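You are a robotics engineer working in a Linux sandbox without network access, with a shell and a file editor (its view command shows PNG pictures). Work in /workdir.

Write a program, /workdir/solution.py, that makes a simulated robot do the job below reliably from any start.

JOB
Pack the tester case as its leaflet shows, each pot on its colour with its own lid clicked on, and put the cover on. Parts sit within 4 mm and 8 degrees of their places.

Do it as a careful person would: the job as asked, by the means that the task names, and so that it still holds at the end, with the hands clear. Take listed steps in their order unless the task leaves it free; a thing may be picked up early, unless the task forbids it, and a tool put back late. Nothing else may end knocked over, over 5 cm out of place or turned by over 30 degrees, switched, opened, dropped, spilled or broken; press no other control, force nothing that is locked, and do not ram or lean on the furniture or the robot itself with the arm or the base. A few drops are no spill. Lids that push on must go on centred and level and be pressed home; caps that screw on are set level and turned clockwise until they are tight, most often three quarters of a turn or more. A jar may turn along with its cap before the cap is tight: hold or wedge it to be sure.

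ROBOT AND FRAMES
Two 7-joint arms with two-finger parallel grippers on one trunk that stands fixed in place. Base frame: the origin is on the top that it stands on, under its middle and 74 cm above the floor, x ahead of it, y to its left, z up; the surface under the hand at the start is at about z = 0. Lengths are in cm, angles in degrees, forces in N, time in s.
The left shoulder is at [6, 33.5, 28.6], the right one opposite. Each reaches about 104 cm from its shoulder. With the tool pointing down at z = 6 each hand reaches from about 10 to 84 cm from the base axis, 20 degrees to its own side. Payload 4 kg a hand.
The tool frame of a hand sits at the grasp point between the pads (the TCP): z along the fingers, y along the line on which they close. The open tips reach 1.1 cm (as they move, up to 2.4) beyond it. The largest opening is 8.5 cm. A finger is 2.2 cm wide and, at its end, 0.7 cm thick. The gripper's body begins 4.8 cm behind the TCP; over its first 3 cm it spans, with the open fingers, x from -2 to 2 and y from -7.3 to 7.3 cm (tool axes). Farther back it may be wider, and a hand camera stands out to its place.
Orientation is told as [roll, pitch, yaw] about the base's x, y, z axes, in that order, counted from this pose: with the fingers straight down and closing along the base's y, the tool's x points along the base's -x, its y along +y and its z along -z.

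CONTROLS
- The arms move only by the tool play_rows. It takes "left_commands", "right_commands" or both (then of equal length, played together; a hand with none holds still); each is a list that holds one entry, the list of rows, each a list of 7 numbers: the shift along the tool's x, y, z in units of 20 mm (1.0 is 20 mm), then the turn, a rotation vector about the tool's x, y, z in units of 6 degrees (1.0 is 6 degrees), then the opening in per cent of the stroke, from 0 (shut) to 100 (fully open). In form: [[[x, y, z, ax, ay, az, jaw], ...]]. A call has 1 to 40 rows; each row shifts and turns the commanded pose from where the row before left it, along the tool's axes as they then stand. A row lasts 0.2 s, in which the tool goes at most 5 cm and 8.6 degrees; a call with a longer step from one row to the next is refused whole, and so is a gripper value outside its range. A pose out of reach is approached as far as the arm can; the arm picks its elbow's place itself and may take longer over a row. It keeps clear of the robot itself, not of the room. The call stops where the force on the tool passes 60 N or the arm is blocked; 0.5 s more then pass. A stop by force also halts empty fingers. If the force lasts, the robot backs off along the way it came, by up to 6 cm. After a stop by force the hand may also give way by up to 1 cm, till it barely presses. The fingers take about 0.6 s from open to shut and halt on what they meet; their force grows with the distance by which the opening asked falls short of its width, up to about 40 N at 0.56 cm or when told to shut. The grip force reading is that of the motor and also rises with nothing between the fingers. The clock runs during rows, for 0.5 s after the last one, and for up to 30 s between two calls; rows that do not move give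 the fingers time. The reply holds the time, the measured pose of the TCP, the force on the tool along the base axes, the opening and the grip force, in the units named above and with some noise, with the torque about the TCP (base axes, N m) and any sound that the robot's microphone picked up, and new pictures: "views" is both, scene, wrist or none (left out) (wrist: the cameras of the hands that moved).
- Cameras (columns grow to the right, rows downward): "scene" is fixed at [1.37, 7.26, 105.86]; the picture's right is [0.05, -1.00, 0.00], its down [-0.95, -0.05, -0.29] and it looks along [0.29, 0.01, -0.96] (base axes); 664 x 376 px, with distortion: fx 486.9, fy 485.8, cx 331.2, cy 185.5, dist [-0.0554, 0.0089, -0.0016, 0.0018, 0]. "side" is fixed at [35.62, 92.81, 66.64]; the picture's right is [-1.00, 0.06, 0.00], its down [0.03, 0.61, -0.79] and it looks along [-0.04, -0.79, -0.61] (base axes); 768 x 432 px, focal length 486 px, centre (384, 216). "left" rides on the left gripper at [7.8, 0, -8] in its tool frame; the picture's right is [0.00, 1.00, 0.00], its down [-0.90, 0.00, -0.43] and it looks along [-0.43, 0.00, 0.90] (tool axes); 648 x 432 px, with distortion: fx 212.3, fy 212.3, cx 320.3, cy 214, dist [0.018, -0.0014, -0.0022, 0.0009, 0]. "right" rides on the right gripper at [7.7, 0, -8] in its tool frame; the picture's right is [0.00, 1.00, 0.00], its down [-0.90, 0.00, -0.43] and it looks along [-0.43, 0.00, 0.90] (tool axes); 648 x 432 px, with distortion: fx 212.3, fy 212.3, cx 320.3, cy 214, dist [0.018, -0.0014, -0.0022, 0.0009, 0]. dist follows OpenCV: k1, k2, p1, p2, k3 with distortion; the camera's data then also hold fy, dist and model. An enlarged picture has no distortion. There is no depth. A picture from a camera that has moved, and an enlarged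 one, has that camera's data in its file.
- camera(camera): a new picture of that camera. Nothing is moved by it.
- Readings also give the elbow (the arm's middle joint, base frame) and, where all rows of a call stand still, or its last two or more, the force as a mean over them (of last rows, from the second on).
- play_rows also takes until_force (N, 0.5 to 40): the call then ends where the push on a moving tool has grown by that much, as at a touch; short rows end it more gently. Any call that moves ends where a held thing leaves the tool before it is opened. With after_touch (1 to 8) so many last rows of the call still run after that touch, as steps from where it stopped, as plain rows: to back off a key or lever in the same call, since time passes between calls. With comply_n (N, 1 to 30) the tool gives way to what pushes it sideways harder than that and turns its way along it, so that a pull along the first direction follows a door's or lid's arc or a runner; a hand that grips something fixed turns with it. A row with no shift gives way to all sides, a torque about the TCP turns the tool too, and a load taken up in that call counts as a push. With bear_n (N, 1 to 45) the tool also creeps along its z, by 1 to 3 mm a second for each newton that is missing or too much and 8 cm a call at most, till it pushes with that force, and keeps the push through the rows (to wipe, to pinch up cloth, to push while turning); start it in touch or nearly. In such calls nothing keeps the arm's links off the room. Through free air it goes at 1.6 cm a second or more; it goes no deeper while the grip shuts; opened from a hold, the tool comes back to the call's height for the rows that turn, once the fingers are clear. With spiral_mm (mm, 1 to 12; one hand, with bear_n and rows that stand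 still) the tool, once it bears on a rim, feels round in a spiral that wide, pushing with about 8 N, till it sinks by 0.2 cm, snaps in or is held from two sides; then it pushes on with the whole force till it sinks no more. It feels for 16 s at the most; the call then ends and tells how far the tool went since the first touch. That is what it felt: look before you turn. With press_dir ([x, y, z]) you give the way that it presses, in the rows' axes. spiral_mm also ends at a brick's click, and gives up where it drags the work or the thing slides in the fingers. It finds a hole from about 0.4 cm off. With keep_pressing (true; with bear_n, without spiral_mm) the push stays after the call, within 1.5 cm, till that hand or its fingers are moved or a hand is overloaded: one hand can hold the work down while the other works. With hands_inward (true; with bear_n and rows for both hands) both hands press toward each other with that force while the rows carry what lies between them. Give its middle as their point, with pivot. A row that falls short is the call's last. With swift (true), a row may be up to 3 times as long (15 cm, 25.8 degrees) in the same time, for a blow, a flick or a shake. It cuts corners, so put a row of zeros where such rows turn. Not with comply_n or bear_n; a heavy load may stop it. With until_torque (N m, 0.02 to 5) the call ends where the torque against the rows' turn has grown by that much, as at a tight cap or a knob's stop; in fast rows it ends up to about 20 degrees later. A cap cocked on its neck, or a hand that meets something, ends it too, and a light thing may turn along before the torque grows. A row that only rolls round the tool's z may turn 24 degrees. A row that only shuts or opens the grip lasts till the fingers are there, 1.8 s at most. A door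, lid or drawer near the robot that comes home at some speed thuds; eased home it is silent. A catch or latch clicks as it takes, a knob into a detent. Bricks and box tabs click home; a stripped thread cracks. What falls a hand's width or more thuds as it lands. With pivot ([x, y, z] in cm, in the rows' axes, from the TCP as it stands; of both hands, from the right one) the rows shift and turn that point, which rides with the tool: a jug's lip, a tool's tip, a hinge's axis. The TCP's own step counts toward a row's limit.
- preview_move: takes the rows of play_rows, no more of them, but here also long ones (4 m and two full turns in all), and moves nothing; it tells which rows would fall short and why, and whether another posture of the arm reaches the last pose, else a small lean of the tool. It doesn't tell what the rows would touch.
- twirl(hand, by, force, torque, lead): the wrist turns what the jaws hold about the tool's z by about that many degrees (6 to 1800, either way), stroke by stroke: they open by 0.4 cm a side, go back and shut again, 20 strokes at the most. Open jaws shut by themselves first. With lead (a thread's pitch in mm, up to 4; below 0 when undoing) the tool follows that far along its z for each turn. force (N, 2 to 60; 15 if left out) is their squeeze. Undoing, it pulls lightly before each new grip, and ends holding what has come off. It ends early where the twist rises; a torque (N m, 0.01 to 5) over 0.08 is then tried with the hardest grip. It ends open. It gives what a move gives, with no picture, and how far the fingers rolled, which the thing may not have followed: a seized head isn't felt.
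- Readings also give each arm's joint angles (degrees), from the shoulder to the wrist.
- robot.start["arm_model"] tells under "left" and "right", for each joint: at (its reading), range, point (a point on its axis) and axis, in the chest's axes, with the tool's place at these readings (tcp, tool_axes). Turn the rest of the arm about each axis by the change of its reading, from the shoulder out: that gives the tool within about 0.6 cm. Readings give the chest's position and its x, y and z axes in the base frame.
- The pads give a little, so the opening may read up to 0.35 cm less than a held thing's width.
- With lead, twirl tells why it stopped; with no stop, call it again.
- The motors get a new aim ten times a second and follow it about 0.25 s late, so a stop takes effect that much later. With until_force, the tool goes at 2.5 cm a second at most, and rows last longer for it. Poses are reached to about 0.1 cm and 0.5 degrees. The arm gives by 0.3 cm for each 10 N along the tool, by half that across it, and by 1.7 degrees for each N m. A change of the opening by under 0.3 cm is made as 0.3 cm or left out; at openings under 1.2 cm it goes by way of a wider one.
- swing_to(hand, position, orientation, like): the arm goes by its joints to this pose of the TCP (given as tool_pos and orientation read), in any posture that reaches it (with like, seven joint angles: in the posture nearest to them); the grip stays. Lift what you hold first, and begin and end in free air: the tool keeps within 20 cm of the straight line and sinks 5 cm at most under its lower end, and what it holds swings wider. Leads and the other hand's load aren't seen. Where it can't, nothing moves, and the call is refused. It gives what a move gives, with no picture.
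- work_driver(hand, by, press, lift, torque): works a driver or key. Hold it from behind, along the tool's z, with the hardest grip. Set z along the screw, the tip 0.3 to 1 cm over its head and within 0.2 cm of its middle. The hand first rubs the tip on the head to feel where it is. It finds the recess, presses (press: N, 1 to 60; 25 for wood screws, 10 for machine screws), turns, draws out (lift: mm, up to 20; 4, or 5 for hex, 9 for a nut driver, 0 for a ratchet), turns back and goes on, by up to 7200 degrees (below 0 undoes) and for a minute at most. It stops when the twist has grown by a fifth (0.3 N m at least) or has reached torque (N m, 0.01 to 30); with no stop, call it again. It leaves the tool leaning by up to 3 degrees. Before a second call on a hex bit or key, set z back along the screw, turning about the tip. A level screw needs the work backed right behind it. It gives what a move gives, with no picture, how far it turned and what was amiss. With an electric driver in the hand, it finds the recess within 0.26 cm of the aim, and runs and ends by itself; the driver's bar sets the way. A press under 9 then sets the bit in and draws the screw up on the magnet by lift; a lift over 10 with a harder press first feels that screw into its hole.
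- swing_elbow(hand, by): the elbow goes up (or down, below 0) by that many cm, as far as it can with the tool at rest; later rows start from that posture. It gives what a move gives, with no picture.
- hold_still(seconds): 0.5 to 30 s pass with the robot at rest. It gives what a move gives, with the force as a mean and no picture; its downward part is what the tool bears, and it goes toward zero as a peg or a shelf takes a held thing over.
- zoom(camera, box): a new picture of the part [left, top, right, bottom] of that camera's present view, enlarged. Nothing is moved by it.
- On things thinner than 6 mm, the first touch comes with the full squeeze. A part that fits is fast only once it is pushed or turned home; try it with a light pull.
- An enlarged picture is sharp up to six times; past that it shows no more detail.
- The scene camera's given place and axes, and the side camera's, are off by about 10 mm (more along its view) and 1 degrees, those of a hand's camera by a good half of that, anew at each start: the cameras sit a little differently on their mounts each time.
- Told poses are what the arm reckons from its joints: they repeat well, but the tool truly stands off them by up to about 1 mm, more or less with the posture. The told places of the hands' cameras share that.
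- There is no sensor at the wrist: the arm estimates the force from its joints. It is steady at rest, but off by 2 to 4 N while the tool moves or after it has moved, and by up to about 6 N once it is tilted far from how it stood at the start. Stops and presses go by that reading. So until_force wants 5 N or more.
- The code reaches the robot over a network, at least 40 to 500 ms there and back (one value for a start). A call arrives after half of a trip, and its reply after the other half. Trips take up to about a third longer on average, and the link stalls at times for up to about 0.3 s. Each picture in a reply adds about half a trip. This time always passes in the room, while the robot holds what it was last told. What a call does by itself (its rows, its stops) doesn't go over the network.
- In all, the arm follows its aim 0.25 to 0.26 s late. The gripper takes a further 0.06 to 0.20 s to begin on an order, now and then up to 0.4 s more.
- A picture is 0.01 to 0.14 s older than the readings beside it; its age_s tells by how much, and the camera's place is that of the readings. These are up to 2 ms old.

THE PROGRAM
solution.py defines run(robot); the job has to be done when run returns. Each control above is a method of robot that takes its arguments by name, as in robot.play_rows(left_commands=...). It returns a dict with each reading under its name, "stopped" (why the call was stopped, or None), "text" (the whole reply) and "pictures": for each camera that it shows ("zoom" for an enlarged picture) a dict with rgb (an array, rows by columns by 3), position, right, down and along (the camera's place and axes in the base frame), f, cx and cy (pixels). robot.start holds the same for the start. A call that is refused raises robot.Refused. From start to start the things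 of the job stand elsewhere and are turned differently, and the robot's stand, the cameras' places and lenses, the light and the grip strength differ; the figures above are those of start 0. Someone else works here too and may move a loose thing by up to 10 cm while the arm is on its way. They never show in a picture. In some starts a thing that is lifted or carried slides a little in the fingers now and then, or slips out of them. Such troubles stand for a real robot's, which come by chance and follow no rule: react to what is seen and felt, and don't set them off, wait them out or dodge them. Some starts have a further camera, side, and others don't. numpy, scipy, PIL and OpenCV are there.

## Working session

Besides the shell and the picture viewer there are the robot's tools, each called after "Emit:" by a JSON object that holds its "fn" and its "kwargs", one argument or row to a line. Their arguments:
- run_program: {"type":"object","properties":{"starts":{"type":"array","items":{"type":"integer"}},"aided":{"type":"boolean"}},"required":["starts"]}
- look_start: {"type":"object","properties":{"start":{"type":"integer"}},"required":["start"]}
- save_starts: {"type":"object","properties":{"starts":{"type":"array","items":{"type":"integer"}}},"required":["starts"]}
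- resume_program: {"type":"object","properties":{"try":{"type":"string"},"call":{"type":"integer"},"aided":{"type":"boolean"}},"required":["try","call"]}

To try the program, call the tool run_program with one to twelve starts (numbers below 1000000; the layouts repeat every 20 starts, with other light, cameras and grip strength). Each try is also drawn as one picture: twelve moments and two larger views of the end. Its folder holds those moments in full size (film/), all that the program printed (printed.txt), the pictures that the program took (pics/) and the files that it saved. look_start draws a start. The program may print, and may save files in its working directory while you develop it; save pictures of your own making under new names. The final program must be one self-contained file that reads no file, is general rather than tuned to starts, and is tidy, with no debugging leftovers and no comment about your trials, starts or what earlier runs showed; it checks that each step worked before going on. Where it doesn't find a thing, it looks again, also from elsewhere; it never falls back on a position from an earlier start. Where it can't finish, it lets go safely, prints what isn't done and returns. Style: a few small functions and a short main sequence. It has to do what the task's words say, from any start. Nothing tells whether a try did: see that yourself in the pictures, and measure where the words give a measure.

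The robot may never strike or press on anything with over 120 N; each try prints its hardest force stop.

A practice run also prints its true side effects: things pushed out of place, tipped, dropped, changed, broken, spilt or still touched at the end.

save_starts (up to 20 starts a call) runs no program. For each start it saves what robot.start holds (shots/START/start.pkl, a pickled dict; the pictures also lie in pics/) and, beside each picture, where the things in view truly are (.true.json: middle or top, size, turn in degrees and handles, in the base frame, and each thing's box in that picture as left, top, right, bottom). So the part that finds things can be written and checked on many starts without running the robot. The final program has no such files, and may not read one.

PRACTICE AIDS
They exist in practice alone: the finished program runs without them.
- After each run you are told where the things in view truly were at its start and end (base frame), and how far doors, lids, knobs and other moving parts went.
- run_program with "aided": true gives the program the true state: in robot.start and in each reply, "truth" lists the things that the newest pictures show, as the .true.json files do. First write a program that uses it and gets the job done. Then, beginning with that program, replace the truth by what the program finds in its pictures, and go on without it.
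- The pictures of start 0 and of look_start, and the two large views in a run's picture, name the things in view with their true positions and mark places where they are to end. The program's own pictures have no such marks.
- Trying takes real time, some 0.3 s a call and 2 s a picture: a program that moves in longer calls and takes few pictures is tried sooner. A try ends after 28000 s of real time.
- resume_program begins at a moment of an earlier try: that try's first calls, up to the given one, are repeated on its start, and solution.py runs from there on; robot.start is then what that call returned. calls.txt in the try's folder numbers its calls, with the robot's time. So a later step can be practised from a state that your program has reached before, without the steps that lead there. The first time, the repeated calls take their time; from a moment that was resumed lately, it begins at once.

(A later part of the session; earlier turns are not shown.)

```bash
cd /workdir && cat src/d_arm.py src/e_bench.py
```

```text
# ---------------------------------------------------------------- arms

FULL_GAP = 8.5
PALM = [cylinder(3.8, (-6.5, -13)), box((-5.8, 0), (-1.8, 1.8), (-7.2, -11.3)),
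        box((6.4, 10.8), (-2.2, 2.2), (-7.5, -12)), box((0, 7.5), (-4.7, 4.7), (-13.5, -17))]
LINK_RADII = np.array([8.5, 6, 5.5, 6.5, 8.5, 6, 5, 5.5, 6.5, 5.5, 5.5, 8, 8])


def tip_reach(gap):
    """How far the finger tips stand beyond the TCP."""
    return np.sqrt(5.67 ** 2 - (gap / 2 - .54) ** 2) - 3.18


def finger_solids(gap, grown=0.):
    half, tip, knuckle = gap / 2 - grown, tip_reach(gap) + grown, min(6.4 + gap / 7, 7.3)
    pad = [(half, tip), (half + .75 + 2 * grown, tip), (half + 1.4, tip - 1.3), (half + 1.4, tip - 3.8), (half, tip - 3.8)]
    links = [(half + .2, tip - 3.8), (half + 1.4, tip - 3), (half + 3.1, tip - 4.8), (knuckle, -6.5), (knuckle, -9), (.7, -8)]
    return [np.array([(x, side * y, z) for y, z in section for x in (-wide - grown, wide + grown)])
            for side in (1, -1) for section, wide in ((pad, 1.1), (links, 1.8))]


def spread_points(solids):
    """Points at the corners of the solids and between them."""
    points = [a + share * (b - a) for solid in solids for a, b in itertools.combinations(solid, 2)
              for share in (0, .25, .5, .75, 1)]
    grid = np.array([point / (.35 if point[2] > -1.5 else .8 if point[2] > -5 else 1.5) for point in points]).round()
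    return np.array(points)[np.unique(grid, axis=0, return_index=True)[1]]


class Arm:
    """One arm: its readings, its kinematics and its moves."""

    def __init__(self, robot, side):
        model, chest = robot.start['arm_model'][side], from_axes(robot.start['chest axes'], robot.start['chest position'])
        self.robot, self.side, self.mount, self.gains = robot, side, np.eye(4), np.ones(3)
        self.rest, self.limits = np.array(model['at']), np.array(model['range'])
        self.tool = chest @ from_axes(model['tool_axes'], model['tcp'])
        self.places, self.axes = carry(chest, np.array(model['point'])), model['axis'] @ chest[:3, :3].T
        self.twists = [np.vstack([np.column_stack([np.cross(np.eye(3), axis), np.cross(place, axis)]), np.zeros(4)])
                       for place, axis in zip(self.places, self.axes)]
        self.snaps = 0
        self.read(robot.start)
        self.opening, picture = FULL_GAP, robot.start['pictures'][side]
        self.camera_in_hand, self.parked = inv(self.pose) @ camera_pose(picture), self.angles
        view = View(picture, self)
        self.gains = WOOD_RGB / 255 / np.median(view.rgb[evidence(view.hsv, PAINTS['wood']) * view.mask > 0], 0)

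    def read(self, reply):
        self.reply, self.gap = reply, reply[self.side + '_finger_gap']
        self.snaps += 'snap' in str(reply.get('heard'))
        self.angles = np.array(reply[self.side + '_joint angles'])
        turn = Rotation.from_euler('xyz', reply[self.side + '_orientation'], degrees=True).as_rotvec(degrees=True)
        self.pose = self.aim = frame(reply[self.side + '_tool_pos'], turn) @ DOWN

    def holds(self, part):
        return self.gap > part.width - .65

    def chain(self, angles):
        """Tool poses, joint places and joint axes for rows of joint angles."""
        link, places, axes = np.tile(np.eye(4), (len(angles), 1, 1)), [], []
        for place, axis, twist, angle in zip(self.places, self.axes, self.twists, np.radians(angles - self.rest).T):
            places.append(link[:, :3, :3] @ place + link[:, :3, 3])
            axes.append(link[:, :3, :3] @ axis)
            link = link @ (np.eye(4) + np.sin(angle)[:, None, None] * twist + (1 - np.cos(angle))[:, None, None] * twist @ twist)
        return link @ self.tool, np.stack(places, 1), np.stack(axes, 1)

    def solve(self, poses, angles, steps, free=np.ones(7)):
        """Joint angles for the poses by least-norm steps, and whether they get there."""
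        for _ in range(steps):
            tools, places, axes = self.chain(angles)
            error = np.hstack([(poses - tools)[:, :3, 3] / 100, np.radians(turn_of(poses @ inv(tools)))])
            slopes = np.dstack([np.cross(axes, tools[:, None, :3, 3] - places) / 100, axes]) * free[:, None]
            step = np.degrees(slopes @ np.linalg.solve(slopes.swapaxes(1, 2) @ slopes + 1e-5 * np.eye(6), error[..., None]))[..., 0]
            angles = angles + step / np.maximum(1, abs(step).max(1, keepdims=True) / 35)
        return angles, norm(error, axis=1) < .005

    def upright(self, poses, swivel=0):
        """Joint angles for the poses with the elbow on top, and whether they get there."""
        x, y, _ = (carry(poses, np.array([[0, 0, -31.]]))[:, 0] - self.places[1]).T
        angles = np.tile([0, 20., swivel, 100, 0, 60, 0], (len(poses), 1))
        angles[:, 0] = np.degrees(np.arctan2(y, x)) * self.axes[0, 2] + swivel
        angles, reached = self.solve(poses, angles, 12, np.arange(7) != 2)
        return (angles + 180) % 360 - 180, reached

    def spheres(self, angles):
        """The middles of a row of spheres that enclose the arm."""
        tools, places, _ = self.chain(angles)
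        ends = [places[:, 1], places[:, 3], places[:, 5], tools[:, :3, 3]]
        shares = [(k, share) for k in range(2) for share in (0, .25, .5, .75)] + [(2, s) for s in (0, .2, .4, .6, .8)]
        return np.stack([ends[k] + share * (ends[k + 1] - ends[k]) for k, share in shares], 1)

    def play(self, poses, opening=None, rest=0, **options):
        """Takes the TCP through these poses, with the jaws at this opening. Rows count from the commanded pose, aim."""
        self.opening = self.opening if opening is None else min(opening, FULL_GAP)
        corners = [self.aim, *poses, *[poses[-1]] * rest]
        path = np.concatenate([[self.aim], *map(line, corners, corners[1:])])
        steps = inv(path[:-1]) @ path[1:]
        rows = np.column_stack([steps[:, :3, 3] / 2, turn_of(steps) / 6, np.full(len(steps), 100 * self.opening / FULL_GAP)])
        for first in range(0, len(rows), 40):
            self.read(self.robot.play_rows(**{self.side + '_commands': [rows[first:first + 40].tolist()]}, **options))
            if self.reply['stopped']:
                return
        if np.less(apart(path[-1], self.pose), (.25, 1.2)).all() and 'bear_n' not in options:
            self.aim = nudge(path[-1], between(path[-1], self.pose) / 3)

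    def swing(self, angles, splits=2):
        """Goes by the joints to this posture, in stages if the robot refuses the whole way. Tells whether it got there."""
        pose = self.chain(angles[None])[0][0]
        orientation = Rotation.from_matrix((pose @ DOWN)[:3, :3]).as_euler('xyz', degrees=True)
        try:
            self.read(self.robot.swing_to(hand=self.side, position=pose[:3, 3].tolist(),
                                          orientation=orientation.tolist(), like=angles.tolist()))
        except self.robot.Refused:
            return splits > 0 and all(self.swing(stop, splits - 1) for stop in ((self.angles + angles) / 2, angles))
        if self.reply['stopped']:
            raise Trouble(self.reply['stopped'])
        return True

    def view(self, points=None):
        """A new picture: the whole of it, or enlarged to show these points."""
        if points is None:
            return View(self.robot.camera(camera=self.side)['pictures'][self.side], self)
        whole = self.robot.start['pictures'][self.side]
        local = carry(inv(self.pose @ self.camera_in_hand @ self.mount), points)
        pixels = (whole['cx'], whole['cy']) + whole['f'] * local[:, :2] / local[:, 2:].clip(min=.5)
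        size = np.array(whole['rgb'].shape[1::-1])
        half = size / 2 * np.clip((np.ptp(pixels, axis=0) / size).max(), 1 / 5, 1)
        middle = np.clip((pixels.min(0) + pixels.max(0)) / 2, half, size - half)
        edges = np.r_[middle - half, middle + half].astype(int).tolist()
        return View(self.robot.zoom(camera=self.side, box=edges)['pictures']['zoom'], self)


# ---------------------------------------------------------------- the bench and moves over it

FLAT = np.diag([1, 1, 0, 0, 0, 1.])[[0, 1, 5]]
JOINT_MARGINS = np.array([10, 6, 10, 3, 10, 6, 12])
HAND_POINTS = spread_points(finger_solids(FULL_GAP) + finger_solids(3) + PALM)
OPEN_SPACE = np.array([32, 0, 0])
PARKING = {'left': (2, 50, 30), 'right': (8, -44, 30)}


def fixture(*solids):
    return Shape([block((1, 1), (0, 1), .1, '', '')], solids)


class Bench:
    """All that is known of the room, and moves of the arms that keep clear of it."""

    def __init__(self, robot):
        self.arms, self.busy = [Arm(robot, 'left'), Arm(robot, 'right')], None
        self.board, self.case = Thing('board', board_shape(), frame([36, 10, 0])), Thing('case', case_shape())
        leaflets = np.vstack([box((17.5, 40), (-44, 44), (0,)), box((32.5, 40), (-44, 44), (27,))])
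        walls = box((-99, 99), (-99, -60.1), (0, 150)), box((36, 99), (-99, 99), (0, 150))
        self.room = Thing('room', fixture(leaflets, *walls), self.board.pose)
        pole = np.vstack([cylinder(2.2, (9,), (-2.4, 0)), cylinder(2.2, (80,), (-17, 0))])
        self.stand = Thing('stand', fixture(cylinder(5, (0, 7)), box((-13, 7.5), (-3, 3), (6.5, 11)), pole), np.eye(4))
        self.fixed = [Thing('table', fixture(box((-99, 99), (-99, 99), (-9, 0))), np.eye(4)), self.room, self.stand]
        self.fixed += [Thing('base', fixture(cylinder(4.8, (0, 22)), cylinder(7, (22, 34))), frame(arm.places[0] * (1, 1, 0)))
                       for arm in self.arms]
        self.parts = leaflet()

    def known(self):
        return [part for part in self.parts if part.pose is not None]

    def held_by(self, *holders):
        return [part for part in self.parts if part.holder in holders]

    def things(self):
        """All that stands on the table, as far as it is known."""
        return self.fixed[2:] + [self.case] * (self.case.pose is not None) + self.known()

    def clearance(self, tools, points, skip=()):
        """For each obstacle and tool pose, the least distance from these points of the hand."""
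        world, gaps = carry(tools, points), []
        for thing in [self.fixed[0], self.board, self.room] + self.things():
            if thing not in [*skip, *self.held_by(*self.arms)]:
                corners, distance = thing.corners(), np.full(world.shape[:2], 4.)
                near = ((world > corners.min(0) - 4) & (world < corners.max(0) + 4)).all(-1)
                distance[near] = thing.distance(world[near]).clip(max=4)
                gaps.append(distance.min(1) - (thing in self.fixed[1:]) - .3 * thing.shape.clear)
        return np.array(gaps)

    def slack(self, arm, angles):
        """How well each posture keeps from the joints' limits, the room and the other arm; it is usable above 0."""
        other = self.arms[arm is self.arms[0]]
        spheres, limits = arm.spheres(angles), np.minimum(angles - arm.limits[:, 0], arm.limits[:, 1] - angles)
        spacing = norm(spheres[:, :, None] - other.spheres(other.parked[None]), axis=-1) - LINK_RADII - LINK_RADII[:, None]
        room = np.minimum(self.room.distance(spheres), self.stand.distance(spheres)) - LINK_RADII
        return np.column_stack([(limits - JOINT_MARGINS) / 4, (angles[:, 5] - 8) / 4, room[:, 1:11] - 1,
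                                spacing.min(2) - 3]).min(1)

    def postures(self, arm, tools):
        """The best joint angles for each tool pose, and their slack."""
        options = [arm.upright(tools, swivel) for swivel in (20, 50, -10)]
        slacks = np.array([np.where(reached, self.slack(arm, angles), -9) for angles, reached in options])
        best, index = slacks.clip(max=4).argmax(0), np.arange(len(tools))
        return np.array([angles for angles, _ in options])[best, index], slacks[best, index]

    def margins(self, arm, angles, load, floor):
        """What each posture has to spare toward the arm's limits, each obstacle and the least height of the load."""
        tools = arm.chain(angles)[0]
        return np.vstack([self.slack(arm, angles), self.clearance(tools, load) - 1, carry(tools, load)[..., 2].min(1) - floor + 1])

    def swing_is_free(self, arm, first, last, *load):
        """Whether the swing runs fairly straight and keeps clear of everything, or as clear as it begins."""
        angles = np.linspace(first, last, 4 + int(abs(last - first).max() / 4))
        places = arm.chain(angles)[0][:, :3, 3]
        stray = places - np.linspace(places[0], places[-1], len(places))
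        if stray[:, 2].min() < -4 or norm(stray, axis=1).max() > 17:
            return False
        margins = self.margins(arm, angles, *load)
        return (margins >= np.minimum(0, margins[:, :1] - .3)).all()

    def detour(self, arm, ends, *load):
        """Postures that join two postures by free swings, found by growing a random tree from each; or None."""
        trees = [[[end]] for end in ends]
        for step in range(800):
            side = step % 2
            path, rest = [tree[int(len(tree) * RANDOM.random() ** 2)] for tree in (trees[side], trees[1 - side])]
            stops = path[-1] + np.outer(np.linspace(.6, 0, 24), rest[-1] - path[-1]) + RANDOM.normal(0, min(4 + step / 2, 12), (24, 7))
            for stop in stops[self.margins(arm, stops, *load).min(0) > .3][:4]:
                if self.swing_is_free(arm, path[-1], stop, *load):
                    trees[side].append(path + [stop])
                    if self.swing_is_free(arm, rest[-1], stop, *load):
                        return self.shortened(arm, (path + [stop] + rest[::-1])[::-1 if side else 1], *load)
                    break

    def shortened(self, arm, stops, *load):
        for first, last in sorted(itertools.combinations(range(len(stops)), 2), key=lambda pair: pair[0] - pair[1]):
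            if last > first + 1 and self.swing_is_free(arm, stops[first], stops[last], *load):
                return self.shortened(arm, stops[:first + 1] + stops[last:], *load)
        return stops

    def route(self, arm, goal, direct, load, floor):
        """Postures that lead from above the hand to above the goal by free swings, or None."""
        ends = np.array([arm.angles, self.postures(arm, goal[None])[0][0]])
        tools = arm.chain(ends)[0]
        lifts = floor - carry(tools, load)[..., 2].min(1)
        tops = [arm.solve(frame(np.outer((lifts + extra).clip(min=0), (0, 0, 1))) @ tools, ends, 5) for extra in (0, 3.5, 8)]
        for stops, reached in tops if direct else ():
            if reached.all() and self.swing_is_free(arm, *stops, load, floor):
                return stops
        return self.detour(arm, tops[0][0], load, floor)

    def travel(self, arm, goal, opening=None, load=HAND_POINTS, floor=11):
        """Lifts the hand, swings it across and lowers it to the goal."""
        for attempt in range(4):
            stops = self.route(arm, goal, not attempt, load, floor)
            if stops is None:
                break
            lift = (arm.chain(np.array([arm.angles, stops[0]]))[0][:, 2, 3]) @ (-1, 1)
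            if lift > .2:
                self.move(arm, [raised(arm.pose, lift)])
            if all(map(arm.swing, stops[1:])):
                return self.move(arm, [goal], opening)
        raise Trouble(f'the {arm.side} hand has no free way')

    def move(self, arm, path, opening=None):
        arm.play(path, opening, rest=1)
        if arm.reply['stopped'] or norm((arm.pose - path[-1])[:3, 3]) > 1:
            raise Trouble(f'the {arm.side} hand did not get through: {arm.reply["stopped"]}')

    def best_pose(self, arm, tools, costs=0):
        """The easiest of these poses in free air."""
        slack = np.minimum(self.postures(arm, tools)[1], self.clearance(tools, HAND_POINTS).min(0) * 2 - 3)
        if slack.max() < 0:
            raise Trouble(f'the {arm.side} hand cannot get there')
        return tools[np.argmin(np.where(slack < 0, 99, costs + 2 * np.exp(-slack / 2)))]

    def park(self, arm):
        shifts = box((0, 6), (0, 6, 12), (0, 8))
        tools = products(frame(PARKING[arm.side] + shifts), about('z', np.arange(90, 271, 45))) @ DOWN
        self.travel(arm, self.best_pose(arm, self.board.pose @ tools, np.dot((.15, .005), apart(tools[2], tools))))
        arm.parked, self.busy = arm.angles, None

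    def use(self, arm):
        """Gets the other arm out of the way."""
        if self.busy not in (arm, None):
            self.park(self.busy)
        self.busy = arm

    def aim(self, arm, target, distance, yaw=180):
        """Brings the hand camera over the target."""
        self.use(arm)
        turns = np.array(list(itertools.product((0, -20, 20), (0, -20, 20), range(-150, 181, 30))))
        sight = carry(arm.camera_in_hand, distance * np.array([[0, -.24, .97]]))[0]
        tools = frame(target) @ about('z', yaw + turns[:, 2]) @ DOWN @ frame(turn=turns * (1, 1, 0)) @ frame(-sight)
        self.travel(arm, self.best_pose(arm, tools, abs(turns) @ (.04, .04, .02)), opening=FULL_GAP)

    def fit_case(self, views, reach):
        """Fits the case and what is packed in it to the views. Returns how well it fits; 0 if it is not there."""
        case, old, cover = self.case, self.case.pose, self.parts[-1]
        if cover.pose is not None and cover.hides(views[0].eye, old[None, :3, 3], 0)[0]:
            views = [view.dehazed(case) for view in views]
        case.pose = frame(old[:3, 3] * (1, 1, 0), turn_of(old) * (0, 0, 1))
        freedom = np.diag([1, 1, .4, 0, 0, 3]) * reach + np.diag([0, 0, 0, 1, 1, 0]) * (reach >= 1)
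        support = best_fit(case, views, self.things(), freedom, reach, self.held_by(case))
        self.case_fit = support, *agreement(case, views, self.things())  # DEBUG
        if support + max(agreement(case, views, self.things())[1], 0) / 3 > .7:
            return support
        case.pose = old
        return 0

    def find_case(self, views):
        """Looks for the case by the colours of its wells. Returns how well it fits; 0 if it is not found."""
        case, old = self.case, self.case.pose
        spots = np.vstack([view.cast(view.blobs('blue'), FOAM_TOP) for view in views]) * (1, 1, 0)
        spots = spots[norm(spots - OPEN_SPACE, axis=1) < 45]
        if len(spots):
            poses = products(frame(spots), about('z', np.arange(0, 360, 15)) @ frame(np.negative(WELLS[4] + (0,))))
            poses = poses[np.argsort(-score(case.shape, poses, views))[:12]]
            case.pose = search(case.shape, poses, views, FLAT * [[.8], [.8], [6]])
            support = self.fit_case(views, 1)
            if support > .5 and agreement(case, views, self.things())[0] > 40:
                return support
        case.pose = old
        return 0

    def find_board(self, views):
        """Takes the board to lie under the case, and fits it to the views if there are any."""
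        board, freedom = self.board, FLAT * [[2], [2], [.7]]
        board.pose = frame(self.case.pose[:3, 3] * (1, 1, 0) + (5.5, 0, 0))
        if views:
            hint = search(board.shape, board.pose[None], views, freedom)
            best_fit(board, views, self.things(), freedom, .8, tries=12, hint=hint, enough=.75)
        self.room.pose = board.pose

    def calibrate(self, views):
        """Finds how the hand cameras sit on their mounts, from their views of the case."""
        case = self.case
        seen = [(view, view.project(case.corners()[:16])) for view in views if self.find_case([view]) > .7]
        if min(sum(view.arm is arm for view, _ in seen) for arm in self.arms) < 2:
            raise Trouble('the case cannot be made out')

        def misses(x):
            for arm, (shift, turn) in zip(self.arms, x[3:].reshape(2, 2, 3)):
                arm.mount = frame(shift, turn)
            case.pose = frame([*x[:2], 0], [0, 0, x[2]])
            return np.r_[np.ravel([(view.project(case.corners()[:16]) - pixels) / view.f for view, pixels in seen]) * 300, x[3:] * 3]

        misses(least_squares(misses, np.r_[case.pose[:2, 3], turn_of(case.pose)[2], np.zeros(12)], loss='soft_l1').x)
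```

```bash
cd /workdir && cat src/f_finding.py
```

```text
# ---------------------------------------------------------------- finding the parts

YAWS = about('z', np.arange(0, 360, 20))
SURE = .7


def ground(bench, points):
    """The height of what lies under these points."""
    heights = np.zeros(points.shape[:-1])
    for thing, half, top in ((bench.board, (16.5, 42.5), BOARD_TOP), (bench.case, (9.5, 11.3), FOAM_TOP)):
        heights[(abs(carry(inv(thing.pose), points)[..., :2]) < half).all(-1)] = top
    return heights


def settled(bench, part, poses, loose=False):
    """The poses, raised or lowered till the part touches the ground. Loose, it may lie higher or in a well."""
    corners, poses = carry(poses, part.shape.corners), poses.copy()
    rise = (ground(bench, corners) - corners[..., 2]).max(-1)
    poses[..., 2, 3] += (rise - part.depth * (part.depth > 1)).clip(min=0) if loose else rise
    return poses


def oddness(bench, part):
    """How far the part's pose is from resting on something: the gap under its middle, in cm."""
    points = np.vstack([part.corners(), carry(part.pose, part.shape.dots)])
    gaps = np.min([points[:, 2] - ground(bench, points)] + [other.distance(points) for other in bench.things() if other is not part], 0)
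    sides = (points - part.pose[:3, 3]) @ cylinder(1, (0,)).T > -.1
    return np.where(sides, gaps[:, None], 9).min(0).max().clip(.3, 4) - .3 if part.holder is None else 0


def sureness(bench, part, views, support):
    """From the share of its edges that are met and from its paints: how sure (up to 2) the part's pose is."""
    shown, agreed = agreement(part, views, bench.things())
    return (support + min(agreed, 2 * support)) * shown / (shown + 2) + .4 * part.shape.clear - oddness(bench, part) / 8


def shows_other_face(lid, view):
    """Whether the view shows the other face of a lid than its pose says. The hollow face is darker than its rim."""
    side = np.sign(carry(inv(lid.pose), view.eye[None])[0, 2])
    rim, inside = [view.hsv[view.pixels(carry(lid.pose, cylinder(radius, (.6 * side,))))][:, 2] for radius in (1.72, 1.42)]
    return (np.mean(inside < .85 * rim) > .5) == (side > 0)


def refit(bench, part, poses, views, spread=1., loose=False):
    """How sure the pose is that fits the views best near these, and that pose. At an edge the part may lean."""
    shape, old, middle = part.shape, part.pose, poses[0, :3, 3]
    rim = (carry(poses[0], shape.corners)[:, None] + cylinder(1.3 * spread, (0,))).reshape(-1, 3)
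    heights, loose, turn = ground(bench, rim), loose or ground(bench, middle[None])[0] > BOARD_TOP, 25 / shape.radius
    uphill = (heights - heights.min()) @ (rim - middle) * (1, 1, 0)
    tip = turn * (loose or uphill.any())
    lean = np.r_[0, 0, 0, np.cross(uphill, (0, 0, 1))] * 2 * tip / (norm(uphill) + .01)
    freedom, results = np.diag([.3, .3, .05 + tip / 100 + loose / 3, tip / 2, tip / 2, turn / 2]), []
    roaming = np.diag([.7, .7, 0, tip * loose, tip * loose, turn])
    roaming[2, :3] = loose * (views[0].eye - middle) / norm(views[0].eye - middle)
    for amount, reach in ((0, 1), (1, 1), (-1, 1), (0, 2.5), (.7, 1.5), (1.3, 1)):
        part.pose = search(shape, nudge(poses, amount * lean), views, roaming * spread,
                           lambda poses: settled(bench, part, poses, loose), .02 if loose else .25)
        for _ in range(2):
            support = best_fit(part, views, bench.things(), freedom, max(.3 * reach, shape.radius / 20), tries=2 + 4 * shape.clear)
            if not (part.clicks and shows_other_face(part, views[0])):
                break
            part.pose = part.pose @ about('x', 180)
        results.append((sureness(bench, part, views, support), support, settled(bench, part, part.pose[None], True)[0]))
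        if support > GOOD_FIT + .1 * loose or results[0][0] < .4:
            break
    part.pose = old
    sure, _, pose = max(results, key=lambda result: result[0] + result[1])
    return sure, pose


def vacant(bench, point, margin=.05):
    """Whether this point is over the table and in no known thing but the case."""
    x, y, _ = point - bench.board.pose[:3, 3]
    return (point[0] > -8 and x < 18 and abs(y) < 52
            and all(thing.distance(point[None])[0] > margin for thing in bench.things() if thing is not bench.case))


def seeing(bench, point, views):
    """The two views that show this point best."""
    others = [thing for thing in bench.things() if thing.distance(point[None])[0] > 0]
    views = [view for view in views if view.shows(point[None], None, others)[0]]
    return sorted(views, key=lambda view: norm(view.eye - point) / view.f)[:2]


def has_room(bench, part, pose):
    """Whether the part could lie in this pose without cutting into another loose part."""
    body, others = Thing('', part.shape, pose), [other for other in bench.held_by(None) if other.pose is not None]
    return vacant(bench, pose[:3, 3], -.3) and all(body.distance(carry(other.pose, other.shape.dots)).min() > -.5 for other in others)


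def spots_of(bench, part, views):
    """Where the views show the part's key paint, each with the direction to the camera."""
    shape, spots = part.shape, []
    height = (shape.corners[:, 2].max() + shape.mark[2]) / 2 - shape.corners[:, 2].min()
    for view in views:
        pixels = view.blobs(shape.key)
        pixels = pixels[norm((view.cast(pixels, FLOOR) - (bench.case.pose @ part.seat)[:3, 3])[:, :2], axis=1) > 1.5]
        for spot in view.cast(pixels, ground(bench, view.cast(pixels, height + 2))[:, None] + height):
            if all(norm(spot - other) > 1.2 for other, _ in spots) and (part.tries or seeing(bench, spot, [view])):
                spots.append((spot, (view.eye - spot) / norm(view.eye - spot)))
    return spots


def guesses(bench, part, spot, sight):
    """Sets of poses at the spot: one for each way that the part rests and, after a mishap, some any way up."""
    mark = frame(-part.shape.mark)
    for rest in part.rests if vacant(bench, spot) else ():
        places = frame(spot + RANDOM.normal(0, .6, (12 * len(YAWS), 3))) @ np.tile(YAWS, (12, 1, 1))
        rolls = part.symmetries[RANDOM.integers(len(part.symmetries), size=len(places))]
        yield settled(bench, part, places @ rest @ rolls @ mark), .2 * np.allclose(rest, np.eye(4)), False
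    for _ in range(3 if part.tries and not part.shape.clear and vacant(bench, spot + 4 * sight) else 0):
        places = spot + RANDOM.normal(0, .4, (2000, 3)) + RANDOM.uniform(-1, 4, (2000, 1)) * sight
        turns = Rotation.from_quat(RANDOM.normal(size=(2000, 4))).as_rotvec(degrees=True)
        yield settled(bench, part, frame(places, turns) @ mark, True), 0, True


def candidates(bench, part, views):
    """Poses in which the views show a part like this one, and how sure each is."""
    found, ranked = [], []
    for pose in () if part.last is None else (part.last, bench.case.pose @ part.seat):
        if apart(pose, part.last)[0] < 6 and (best := seeing(bench, pose[:3, 3], views)):
            found.append((*refit(bench, part, pose[None], best), part))
    for spot, sight in spots_of(bench, part, views):
        for poses, bonus, loose in guesses(bench, part, spot, sight):
            if best := seeing(bench, spot + 4 * sight * loose, views):
                scores = score(part.shape, poses, best)
                poses = poses[np.argsort(-scores)[:5]]
                if scores.max() + bonus > .1 and vacant(bench, poses[0, :3, 3], -.3):
                    ranked.append((scores.max() + bonus, poses, best, loose))
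    for _, poses, best, loose in sorted(ranked, key=lambda guess: -guess[0])[:10]:
        found.append((*refit(bench, part, poses, best, loose=loose), part))
    return found


def look(bench, views):
    """Brings the belief in line with the views: checks the known things, then seeks the missing parts."""
    shown, agreed = agreement(bench.case, views, bench.things())
    if shown > 50 and agreed < .4:
        bench.find_case(views)
    for part in bench.known():
        shown, agreed = agreement(part, views, bench.things())
        if shown > 20 and part.holder is None:
            sure, pose = refit(bench, part, part.pose[None], seeing(bench, part.pose[:3, 3], views) or views, .3)
            if sure > part.sure - .1:
                part.pose, part.sure = pose, sure
            elif agreed < 0 and sure < SURE:
                part.forget()
    large = [part for part in bench.parts if part.shape.radius > 4]
    for group, least in ((large, 1.25), ([part for part in bench.parts if part.clicks], 1.45), (bench.parts, 0)):
        found = [guess for part in group if part.pose is None for guess in candidates(bench, part, views)]
        for sure, pose, part in sorted(found, key=lambda guess: -guess[0]):
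            if part.pose is None and sure > max(least, part.doubt) and has_room(bench, part, pose):
                part.pose, part.sure = pose, sure


def around(point, *halves):
    """The corners of a level rectangle round this point."""
    return point + box(*[(-half, half) for half in np.broadcast_to(halves, 2)], (0,))


def survey(bench, target, yaw=180, distance=35):
    """Views of the table round the target, from the hand that gets there."""
    for arm in bench.arms[::1 if target[1] > -3 else -1]:
        try:
            bench.aim(arm, target, distance, yaw)
            return [arm.view(), arm.view(around(target, distance * .46, distance * .6))]
        except Trouble:
            continue
    return []


def stations(bench):
    """Points over which the hands look for parts, from right to left."""
    right, middle, left = carry(bench.board.pose, box((3,), (-27, 0, 27), (2,)))
    return [right, np.array([13, -17, 2]), np.array([13, 12, 2]), middle, left]


def circle_case(bench, arm):
    """Views of the case from four sides."""
    middle, (x, y, _), views = bench.case.pose[:3, 3], bench.case.pose[:3, 3] - arm.places[0], []
    sides = [(100, 30), (35, 21), (-35, 30), (-100, 21)]
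    for side, distance in sides[::-1 if arm.angles[6] * arm.axes[0, 2] > 0 else 1]:
        bench.aim(arm, middle + (0, 0, FOAM_TOP), distance, 180 + np.degrees(np.arctan2(y, x)) - side)
        views.append(arm.view(around(middle + (0, 0, FOAM_TOP), 14)))
    return views


def get_bearings(bench):
    """Finds the case, the hand cameras' true places, the board and the parts."""
    left, right = bench.arms
    for target in ((30, 12, 0), (30, 0, 0), (30, 24, 0)):
        bench.aim(left, target, 44)
        if bench.find_case([left.view()]):
            break
    else:
        raise Trouble('the case is not to be seen')
    bench.find_board([])
    close, views = [], []
    for arm in (right, left):
        close += circle_case(bench, arm)
        for target in stations(bench):
            if (target[1] > -3) == (arm is left):
                views += survey(bench, target)
    bench.calibrate(views[::2] + close)
    bench.find_board(views[::2])
    look(bench, views)


def locate(bench, part, yaw):
    """Looks for a part whose place is not known: where it was last, then everywhere."""
    near = [] if part.last is None else [(part.last[:3, 3] * (1, 1, 0), yaw + turn, 28) for turn in (0, -70)]
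    for target in near + [(target, yaw, 35) for target in stations(bench)] + [((0, y, 2), 270, 28) for y in (-17, 17)]:
        if part.pose is None:
            look(bench, survey(bench, *target))
    if part.pose is None:
        raise Trouble('it is not to be seen')
```

```bash
cd /workdir && cat src/g_handling.py; cat src/dev.py; cat src/x_drop.py; cat build.sh ed.py
```

```text
# ---------------------------------------------------------------- picking and placing

CARRY = 7.8
TRIES = 12
BACK = frame([0, 0, -3])


@functools.cache
def hand_points(*gaps):
    return spread_points([solid for gap in gaps for solid in finger_solids(gap)] + PALM)


def above(tool):
    return raised(tool @ BACK, 6)


def awkwardness(bench, part, tools, least):
    """For each arm and each tool pose at the part: a cost, infinite where the hand does not fit or reach."""
    costs, lean = np.full((2, len(tools)), np.inf), 180 - tilt(tools)
    usable = np.flatnonzero(lean < 65)
    gaps = bench.clearance(tools[usable], hand_points(part.width, part.width + .5), [part])
    usable, gaps = usable[gaps.min(0) > least], gaps[:, gaps.min(0) > least]
    crowding = 3 * (np.exp(-gaps[:2] / .08).sum(0) + np.exp(-gaps[2:] / .35).sum(0))
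    for arm, row in zip(bench.arms, costs if len(usable) else ()):
        slack = bench.postures(arm, np.concatenate([tools[usable], above(tools[usable])]))[1].reshape(2, -1).min(0)
        stretch = norm(tools[usable, :3, 3] - arm.places[1], axis=1) / 30
        row[usable] = np.where(slack > 0, lean[usable] / 25 + crowding + stretch + 2 * np.exp(-slack / 1.5), np.inf)
    return costs


def plan(bench, part, goals, whim):
    """The arm, the tool pose for the pick, and the part's pose at the goal; None if no grip serves both ends."""
    picks, places = products(part.pose @ part.symmetries, part.grips), products(goals, part.grips)
    taking, putting = awkwardness(bench, part, picks, .08), awkwardness(bench, part, places, .05)
    putting += norm(((places @ bench.arms[0].camera_in_hand) - bench.case.pose)[:, :2, 3], axis=1) / 12
    for arm, row in zip(bench.arms, taking):
        distance, angle = apart(arm.pose, above(picks))
        row += np.minimum(distance / 10 + angle / 40, 2.5) + angle / 400 if arm is bench.busy else 3.8
    taking, putting = [(costs + whim * RANDOM.random(costs.shape)).reshape(2, -1, len(part.grips)) for costs in (taking, putting)]
    total = taking.min(1) + putting.min(1) + apart(part.grips[0], part.grips)[0] + whim * RANDOM.random((2, len(part.grips)))
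    side, grip = np.unravel_index(total.argmin(), total.shape)
    if np.isfinite(total.min()):
        symmetry, goal = part.symmetries[taking[side, :, grip].argmin()], goals[putting[side, :, grip].argmin()]
        return bench.arms[side], part.pose @ symmetry @ part.grips[grip], goal @ inv(symmetry)


def free_spots(bench, part):
    """Sets of like poses for the part on near places of the board with room round them: standing, lying, upside down."""
    yaw = np.degrees(np.arctan2(part.pose[1, 0], part.pose[0, 0]))
    grid = box(np.arange(-12, 11, 2), np.arange(-34, 35, 2), (0,))
    poses = settled(bench, part, frame(carry(bench.board.pose, grid), [0, 0, yaw]))
    room = bench.clearance(poses, part.shape.corners * (1.2, 1.2, 1), [part, bench.board, bench.fixed[0]]).min(0)
    merit = 2 * room + 9 * (ground(bench, poses[:, :3, 3]) == BOARD_TOP) - apart(part.pose, poses)[0] / 25
    for _ in range(2):
        spot = poses[merit.argmax()]
        yield spot @ part.symmetries
        if len(part.rests) > 1:
            lying = settled(bench, part, frame(spot[:3, 3]) @ YAWS @ about('y', -90))
            costs = awkwardness(bench, part, lying @ part.grips[6], .2).min(0)
            yield products(lying[np.argsort(costs)[:np.clip(np.isfinite(costs).sum(), 1, 8)]], part.symmetries)
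        merit -= 9 * (apart(spot, poses)[0] < 10)
    yield spot @ about('x', 180) @ part.symmetries


def feel(arm, path, force=8, step=1.5, opening=None):
    """Moves gently along the path till the hand touches something. Returns how far from its end that was."""
    corners = [arm.aim, *path]
    arm.play(np.concatenate([line(*leg, step) for leg in zip(corners, corners[1:])]), opening, until_force=force)
    return apart(arm.pose, path[-1])[0]


def pick(bench, part, goals, whim):
    """Takes hold of the part in a way that suits one of the goals. Returns the arm and that goal, or None."""
    for visit in range(4):
        move = plan(bench, part, goals, whim * (visit == 0))
        if move is None:
            return None
        arm, tool, goal = move
        distance, angle = apart(arm.pose, above(tool))
        if visit and arm is bench.busy and distance < 5 and angle < 50:
            break
        bench.use(arm)
        bench.travel(arm, above(tool), opening=part.width + 3)
        part.forget()
        look(bench, [arm.view(around(part.last[:3, 3], part.shape.radius + 5))])
        if part.pose is None:
            look(bench, [arm.view()])
        if part.pose is None:
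            raise Trouble('it is no longer there')
    else:
        raise Trouble('it does not stay in its place')
    openings = part.width + np.array([1.4, .9, .5])
    gaps = np.array([bench.clearance(tool[None], hand_points(opening), [part]).min() for opening in openings])
    bench.move(arm, [above(tool)], openings[np.argmax(gaps >= min(.2, gaps[-1] - .03))])
    if feel(arm, [tool @ BACK, tool]) > .35:
        raise Trouble('the fingers met something')
    if arm.reply['stopped']:
        arm.play([raised(arm.pose, .25)])
    arm.play([arm.aim], 0)
    if not arm.holds(part) or arm.gap > part.width + .5:
        part.forget()
        raise Trouble('the fingers did not close on it')
    part.pass_to(arm)
    return arm, goal


def sight(bench, arm, part, views):
    """Measures how the part sits in the fingers."""
    if not arm.holds(part):
        raise Trouble('it has slipped out')
    turn = 14 / part.shape.radius
    slides = np.kron(np.eye(2), arm.pose[:3, :3].T) * np.c_[[.35, .05, .3, turn * (part.width > 2) / 2 + .3, turn, .5]]
    hint = search(part.shape, part.pose[None], views[-1:], slides * 1.5)
    support = best_fit(part, views, bench.things(), slides, .35, tries=16, hint=hint, enough=.92)
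    part.held_fit = support, *agreement(part, views, bench.things())  # DEBUG
    if max(sureness(bench, part, views, support), support) < SURE:
        raise Trouble('it cannot be made out in the fingers')


def place(bench, arm, part, base, goal):
    """Sets the held part down at the goal, which is given relative to the case or the board."""
    def tool(height):
        return raised(base.pose @ goal @ inv(part.offset), height)

    def proud():
        return (arm.pose - tool(0))[2, 3]

    def measure(reach):
        views = [arm.view(), arm.view(carry(part.pose, part.shape.corners[abs(part.shape.corners).max(1) < 6.5] * 1.4))]
        sight(bench, arm, part, views)
        if base is bench.case and not (bench.fit_case(views, reach) or bench.find_case(views[:1])):
            raise Trouble('the case is not to be seen')

    high, enough = CARRY - carry(base.pose @ goal, part.shape.corners)[:, 2].min(), .65 * min(part.depth, .85)
    for _ in range(3):
        load = np.vstack([hand_points(part.width), carry(part.offset, part.shape.corners)])
        bench.travel(arm, tool(high), load=load, floor=CARRY)
        measure(.5)
        if apart(arm.pose, tool(high))[0] < 3:
            break
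    for trial in range(4):
        if bench.clearance(tool(0)[None], hand_points(part.width + .3)).min() < -.1:
            raise Trouble('the fingers have no room there')
        if feel(arm, [tool(proud()), tool(part.depth + .8)]) > .5:
            raise Trouble('something is in the way')
        measure(.6 if trial else .3)
        aside = frame(RANDOM.normal(0, .06 * trial, 3) * (1, 1, 0) + JOG(trial, base is bench.case))
        feel(arm, [aside @ tool(part.depth + .6), aside @ tool(-.4)], 6, .2)
        if not arm.holds(part):
            raise Trouble('it has slipped out')
        if proud() > enough:
            log('   spiral from', round(proud(), 2), arm.pose[:3, 3])
            arm.play([arm.aim], rest=1, bear_n=8, spiral_mm=3, press_dir=(-arm.aim[2, :3]).tolist())
        log('   proud', round(proud(), 2), 'hold', P6(part.offset), np.round(part.held_fit, 2), 'case', P6(bench.case.pose), np.round(bench.case_fit, 2))
        if proud() < enough:
            return
        bench.move(arm, [raised(arm.pose, part.depth + .8 - proud())])
    raise Trouble('it does not go in')


def let_go(bench, arm):
    """Opens the fingers a little and draws the hand back."""
    for part in bench.held_by(arm):
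        part.pass_to(None)
    arm.play([arm.aim], max(arm.opening, arm.gap + .5))
    if arm.pose[2, 3] < 14:
        arm.play([arm.pose @ BACK, above(arm.pose)], rest=1)


def press_home(bench, arm, lid):
    """Presses on the middle of a lid with shut fingers. Tells whether it clicked or is as low as a shut lid."""
    top = (bench.case.pose @ lid.seat)[:3, 3] + (0, 0, .6)
    tools = frame(top) @ about('z', np.arange(0, 360, 15)) @ DOWN @ frame([0, 0, -tip_reach(0)])
    hover = bench.best_pose(arm, raised(tools, 5), apart(arm.pose, tools)[1] / 20)
    bench.move(arm, [hover], 0)
    feel(arm, [raised(hover, -3.8), *line(raised(hover, -3.8), raised(hover, -5.3), .25)], 6)
    touch = arm.pose[2, 3] - tools[0, 2, 3]
    if touch < .6:
        arm.play([arm.aim], rest=5, bear_n=30)
    proud = arm.pose[2, 3] - tools[0, 2, 3]
    log('   pressed', round(touch, 2), round(proud, 2), arm.snaps)
    arm.play([raised(hover, 2)], rest=1)
    return arm.snaps > 0 or abs(proud) < .12


def seat_errors(bench, part):
    """How far the part is from its seat, and the angle to each of its like poses there."""
    seat = bench.case.pose @ part.seat
    x, y, z = (part.pose - seat)[:3, 3]
    return norm([x, y, max(z - .1, 0)]), apart(seat @ part.symmetries, part.pose)[1]


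def is_seated(bench, part):
    distance, angles = seat_errors(bench, part)
    rise = part.corners()[:, 2].max() - carry(bench.case.pose @ part.seat, part.shape.corners)[:, 2].max()
    return distance < .3 + .15 * part.clicks and rise < .37 + .3 * part.clicks and angles.min() < (9 if len(angles) > 2 else 5)


def check(bench, part, views):
    """Measures where a part lies that has been put in; it is lost if it is not there."""
    support = best_fit(part, views, bench.things(), np.diag([.2, .2, .2, *[8 / part.shape.radius] * 3]), .4)
    sure = sureness(bench, part, views, support)
    log('   check', part.name, round(sure, 2), round(support, 2), P6(inv(bench.case.pose) @ part.pose), part.seat[:3, 3], np.round(bench.case_fit, 2))
    if max(sure, support) < SURE:
        part.forget()


def set_aside(bench, part, whim):
    """Puts the part on a free spot of the board. Tells whether it could be taken."""
    for goals in free_spots(bench, part):
        held = pick(bench, part, goals, whim)
        if held:
            place(bench, held[0], part, bench.board, inv(bench.board.pose) @ held[1])
            let_go(bench, held[0])
            return True
    return False


def make_room(bench, part, whim):
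    """Puts a part that no grip can bring into its seat on a free spot, or first the things that hem it in."""
    lids = [lid for lid in bench.held_by(bench.case) if lid.clicks]
    gaps = {other: other.distance(part.corners()).min() for other in bench.known()
            if all(apart(lid.pose, other.pose)[0] > 2 for lid in lids)}
    for other in sorted(gaps, key=lambda other: (other is not part, other.holder is bench.case, gaps[other])):
        loose = other.holder is None
        if gaps[other] < (7 if loose else 2.5) and other.pose is not None and set_aside(bench, other, whim):
            if loose or part.pose is None or set_aside(bench, part, whim):
                return
    part.forget()
    raise Trouble('no grip gets at it')


def put_in(bench, part, whim):
    """One try at bringing the part into its seat, or at making that possible."""
    if is_seated(bench, part):
        arm = bench.arms[0] if bench.busy is None else bench.busy
        bench.aim(arm, part.pose[:3, 3], 20)
    else:
        held = pick(bench, part, bench.case.pose @ part.seat @ part.symmetries, whim)
        if held is None:
            return make_room(bench, part, whim) if whim else part.forget()
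        arm, goal = held
        arm.snaps = 0
        place(bench, arm, part, bench.case, inv(bench.case.pose) @ goal)
        let_go(bench, arm)
    if not (part.clicks and press_home(bench, arm, part)):
        views = [arm.view(around(part.pose[:3, 3], part.shape.radius + 7))]
        bench.fit_case(views, .6)
        check(bench, part, views)
        if part.clicks or part.pose is None or not is_seated(bench, part):
            return
    part.holder, part.offset = bench.case, part.seat @ part.symmetries[seat_errors(bench, part)[1].argmin()]


def put_down(bench, arm, part):
    """Sets a held part on a free spot or, if none can be reached, on what is under it."""
    for goals in free_spots(bench, part):
        costs = awkwardness(bench, part, goals @ inv(part.offset), 0)[bench.arms.index(arm)]
        if np.isfinite(costs.min()) and arm.holds(part):
            with contextlib.suppress(Trouble):
                return place(bench, arm, part, bench.board, inv(bench.board.pose) @ goals[costs.argmin()])
    if arm.holds(part):
        feel(arm, [raised(arm.pose, -part.corners()[:, 2].min())])


def recover(bench):
    """Empties the hand after a trouble."""
    arm = bench.busy
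    for part in bench.held_by(arm) if arm else ():
        put_down(bench, arm, part)
        part.forget()
    if arm:
        let_go(bench, arm)


def pack(bench, parts):
    """Keeps trying with the first of these parts that is not in its seat. Tells whether they all get in."""
    while waiting := [part for part in parts if part.holder is not bench.case]:
        part = waiting[0]
        if part.tries == TRIES:
            return False
        try:
            log('PART', part.name, part.tries, P6(part.pose))
            TAG[0] = part.name
            part.doubt = max(1.05 - .05 * part.tries, SURE)
            locate(bench, part, (180, 180, 110, 250)[part.tries % 4])
            put_in(bench, part, min(part.tries, 2))
        except Trouble as trouble:
            print(f'{part.name}: {trouble}')
            log('TROUBLE', trouble)
            recover(bench)
        part.tries += 1
    return True


def inspect(bench):
    """Looks once more at what is packed. What has left its seat is to be packed again."""
    views = survey(bench, bench.case.pose[:3, 3] + (0, 0, FOAM_TOP), distance=25)
    if views and bench.fit_case(views, .4):
        for part in bench.held_by(bench.case)[len(COLOURS):]:
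            part.pass_to(None)
            check(bench, part, views)
            if part.pose is not None and is_seated(bench, part):
                part.pass_to(bench.case)


def run(robot):
    bench = Bench(robot)
    *contents, cover = bench.parts
    contents = [part for part in contents if not any(word in part.name for word in SKIP)]  # DEBUG
    try:
        get_bearings(bench)
        if pack(bench, contents):
            inspect(bench)
            pack(bench, [*contents, cover])
        bench.use(None)
    except Trouble as trouble:
        print(trouble)
    left = [part.name for part in bench.parts if part.holder is not bench.case]
    print('Not done: ' + ', '.join(left) if left else 'The case is packed and covered.')


# ================================================================ development only
import pickle, time, traceback
np.set_printoptions(precision=2, suppress=True, linewidth=220)
_log = open('log.txt', 'w')
def log(*a): print(*a, file=_log, flush=True)
def P6(p): return None if p is None else np.r_[p[:3, 3], turn_of(p)]
class Spy:
    def __init__(s, robot):
        s.robot, s.start, s.Refused, s.n, s.truth, s.t = robot, robot.start, robot.Refused, 0, {}, 0
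    def __getattr__(s, name):
        def call(**k):
            try: r = getattr(s.robot, name)(**k)
            except s.Refused as e: log('   REFUSED', name, k, e); raise
            s.n += 1; s.t = r.get('time_s', s.t)
            s.last = r
            h = k.get('hand') or k.get('camera') or ('left' if 'left_commands' in k else 'right')
            rows = k.get(h + '_commands', [[]])[0]
            if name in ('play_rows', 'swing_to'):
                log(f'  [{s.n}] {s.t:.1f} {name[:5]} {h[0]} n={len(rows)}', {a: b for a, b in k.items() if a in ('until_force', 'bear_n')} or '',
                    r[h + '_tool_pos'], r[h + '_orientation'], 'F', r[h + '_wrist_force'], 'gap', r[h + '_finger_gap'],
                    r['stopped'] or '', r.get('heard') or '')
            elif name == 'preview_move': log(f'  [{s.n}] preview', r['text'][:200])
            return r
        return call
_init = View.__init__
_count = itertools.count()
TAG = ['start']; SKIP = []
SPY = [None]; BENCH = []
def _view(self, picture, arm):
    _init(self, picture, arm)
    self.number = next(_count)
    rec = dict(picture, rgb=cv2.imencode('.jpg', picture['rgb'], [1, 97, cv2.IMWRITE_JPEG_SAMPLING_FACTOR, cv2.IMWRITE_JPEG_SAMPLING_FACTOR_444])[1], side=arm.side, pose=arm.pose, gap=arm.gap, mount=arm.mount, gains=arm.gains, tag=TAG[0],
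               truth=getattr(SPY[0], 'last', {}).get('truth') if 'last' in SPY[0].__dict__ else None, call=SPY[0].n,
               belief=BENCH and dict(case=BENCH[0].case.pose, board=BENCH[0].board.pose, parts=[(p.pose, getattr(p.holder, 'side', getattr(p.holder, 'name', None)), p.last) for p in BENCH[0].parts]))
    pickle.dump(rec, open(f'view{self.number:03d}.pkl', 'wb'))
    log(f'  view {self.number} {TAG[0]} f={self.f:.0f}')
View.__init__ = _view
_binit = Bench.__init__
def _bench(self, robot):
    _binit(self, robot); BENCH.append(self)
Bench.__init__ = _bench
_look = look
def look(bench, views):
    before = [p.pose for p in bench.parts]; t = time.time(); _look(bench, views)
    for p, b in zip(bench.parts, before):
        if b is None and p.pose is not None: log('   found', p.name, round(p.sure, 2), p.pose[:3, 3], 'tilt', tilt(p.pose).round(), '' if p.last is None else 'moved %.2f' % apart(p.last, p.pose)[0], true_of(p))
        if b is not None and p.pose is None: log('   lost', p.name)
    log('   look %.1fs missing' % (time.time() - t), [p.name for p in bench.parts if p.pose is None])
def true_of(p):
    T = SPY[0].__dict__.get('last', {}).get('truth') or []
    T = T.get('things', T) if isinstance(T, dict) else T
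    n = {'cover': 'case cover', 'brush': 'mini brush', 'roller': 'mini roller'}.get(p.name, p.name.replace('pot', 'tester'))
    c = [t for t in T if t['name'] == n]
    if not c or p.pose is None: return ''
    t = min(c, key=lambda t: norm(t['centre'] - p.pose[:3, 3]))
    return f"TRUE-err {p.pose[:3, 3] - t['centre']} tilt {min(tilt(p.pose), 180 - tilt(p.pose)):.0f}/{t['tilt']}"
_sight = sight
def sight(bench, arm, part, views):
    o = part.offset
    try: _sight(bench, arm, part, views)
    finally:
        d, a = apart(o, part.offset)
        log('   sight', 'SLID' * bool(d > .35 or a > 6), part.offset[:3, 3] - o[:3, 3], turn_of(part.offset @ inv(o)).round(), np.round(getattr(part, 'held_fit', 0), 2), true_of(part))
_run = run
def run(robot):
    robot = SPY[0] = Spy(robot)
    try: _run(robot)
    except Exception: log(traceback.format_exc()); print(traceback.format_exc()[-400:])

def JOG(trial, on):
    a = RANDOM.random() * 7; j = np.array([np.cos(a), np.sin(a), 0]) * JOG_SIZE * (trial == 0) * on
    if j.any(): log('   jog', j)
    return j
JOG_SIZE = 0

# fault injection: lets things go during carries
DROP = .55
_travel = Bench.travel
def travel(self, arm, goal, opening=None, load=HAND_POINTS, floor=11):
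    start = arm.pose
    _travel(self, arm, goal, opening, load, floor)
    held = self.held_by(arm)
    if floor == CARRY and held and held[0].tries == 0 and DICE.random() < DROP:
        for k in range(30):
            back = (start - goal)[:3, 3] * (1, 1, 0); back /= norm(back); back = about('z', DICE.normal(0, 20 + 3 * k))[:3, :3] @ back
            d, v = DICE.uniform(0, 20), DICE.uniform(.5, 4.5)
            path = frame(np.outer(np.linspace(d + 2 * v, d - 1.5 * v, 8), back)) @ goal
            whole = np.concatenate([line(goal, path[0], 2), path])
            if self.clearance(whole, load).min() > .5 and (self.slack(arm, arm.solve(whole, np.tile(arm.angles, (len(whole), 1)), 6)[0]) > 0).all():
                self.move(arm, [path[0]])
                rows = [[*(inv(path[0])[:3, :3] @ -back * v / 2), 0, 0, 0, 100 * (arm.gap + 1) / 8.5 * (k < 3)] for k in range(4)]
                arm.read(arm.robot.play_rows(**{arm.side + '_commands': [rows]}))
                arm.play([arm.pose], 0, rest=2)
                log('DROPPED', held[0].name, 'd %.1f v %.1f' % (d, v), P6(inv(self.case.pose) @ held[0].pose))
                raise Trouble('injected slip')
Bench.travel = travel
def _run(robot):
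    global DICE, TRIES
    DICE = np.random.default_rng(int(robot.start['pictures']['left']['rgb'].sum()))
    TRIES = 7
    bench = Bench(robot); get_bearings(bench); failed = []
    for k, part in enumerate(bench.parts):
        if part.name == 'cover': inspect(bench)
        while not pack(bench, [p for p in bench.parts[:k + 1] if p not in failed]):
            bad = [p for p in bench.parts if p.holder is not bench.case and p not in failed][0]
            failed += [bad] + [p for p in bench.parts if p.name == bad.name.replace('pot', 'lid') != bad.name]; log('FAILED', bad.name)
    bench.use(None)
    print('failed', [p.name for p in failed], 'tries', [p.tries for p in bench.parts])
#!/bin/bash
cd /workdir; cat src/[a-w]_*.py > core.py; cat core.py src/dev.py "$@" > solution.py; python -m py_compile solution.py
def sub(f,a,b):
    s=open(f).read(); assert s.count(a)==1,(f,a,s.count(a)); open(f,'w').write(s.replace(a,b))
def cut(f,a,b,new):
    s=open(f).read(); i=s.index(a); j=s.index(b,i); open(f,'w').write(s[:i]+new+s[j:])
A,M,V,D,E,F,G=['src/%s.py'%n for n in 'a_geometry b_models c_vision d_arm e_bench f_finding g_handling'.split()]
```

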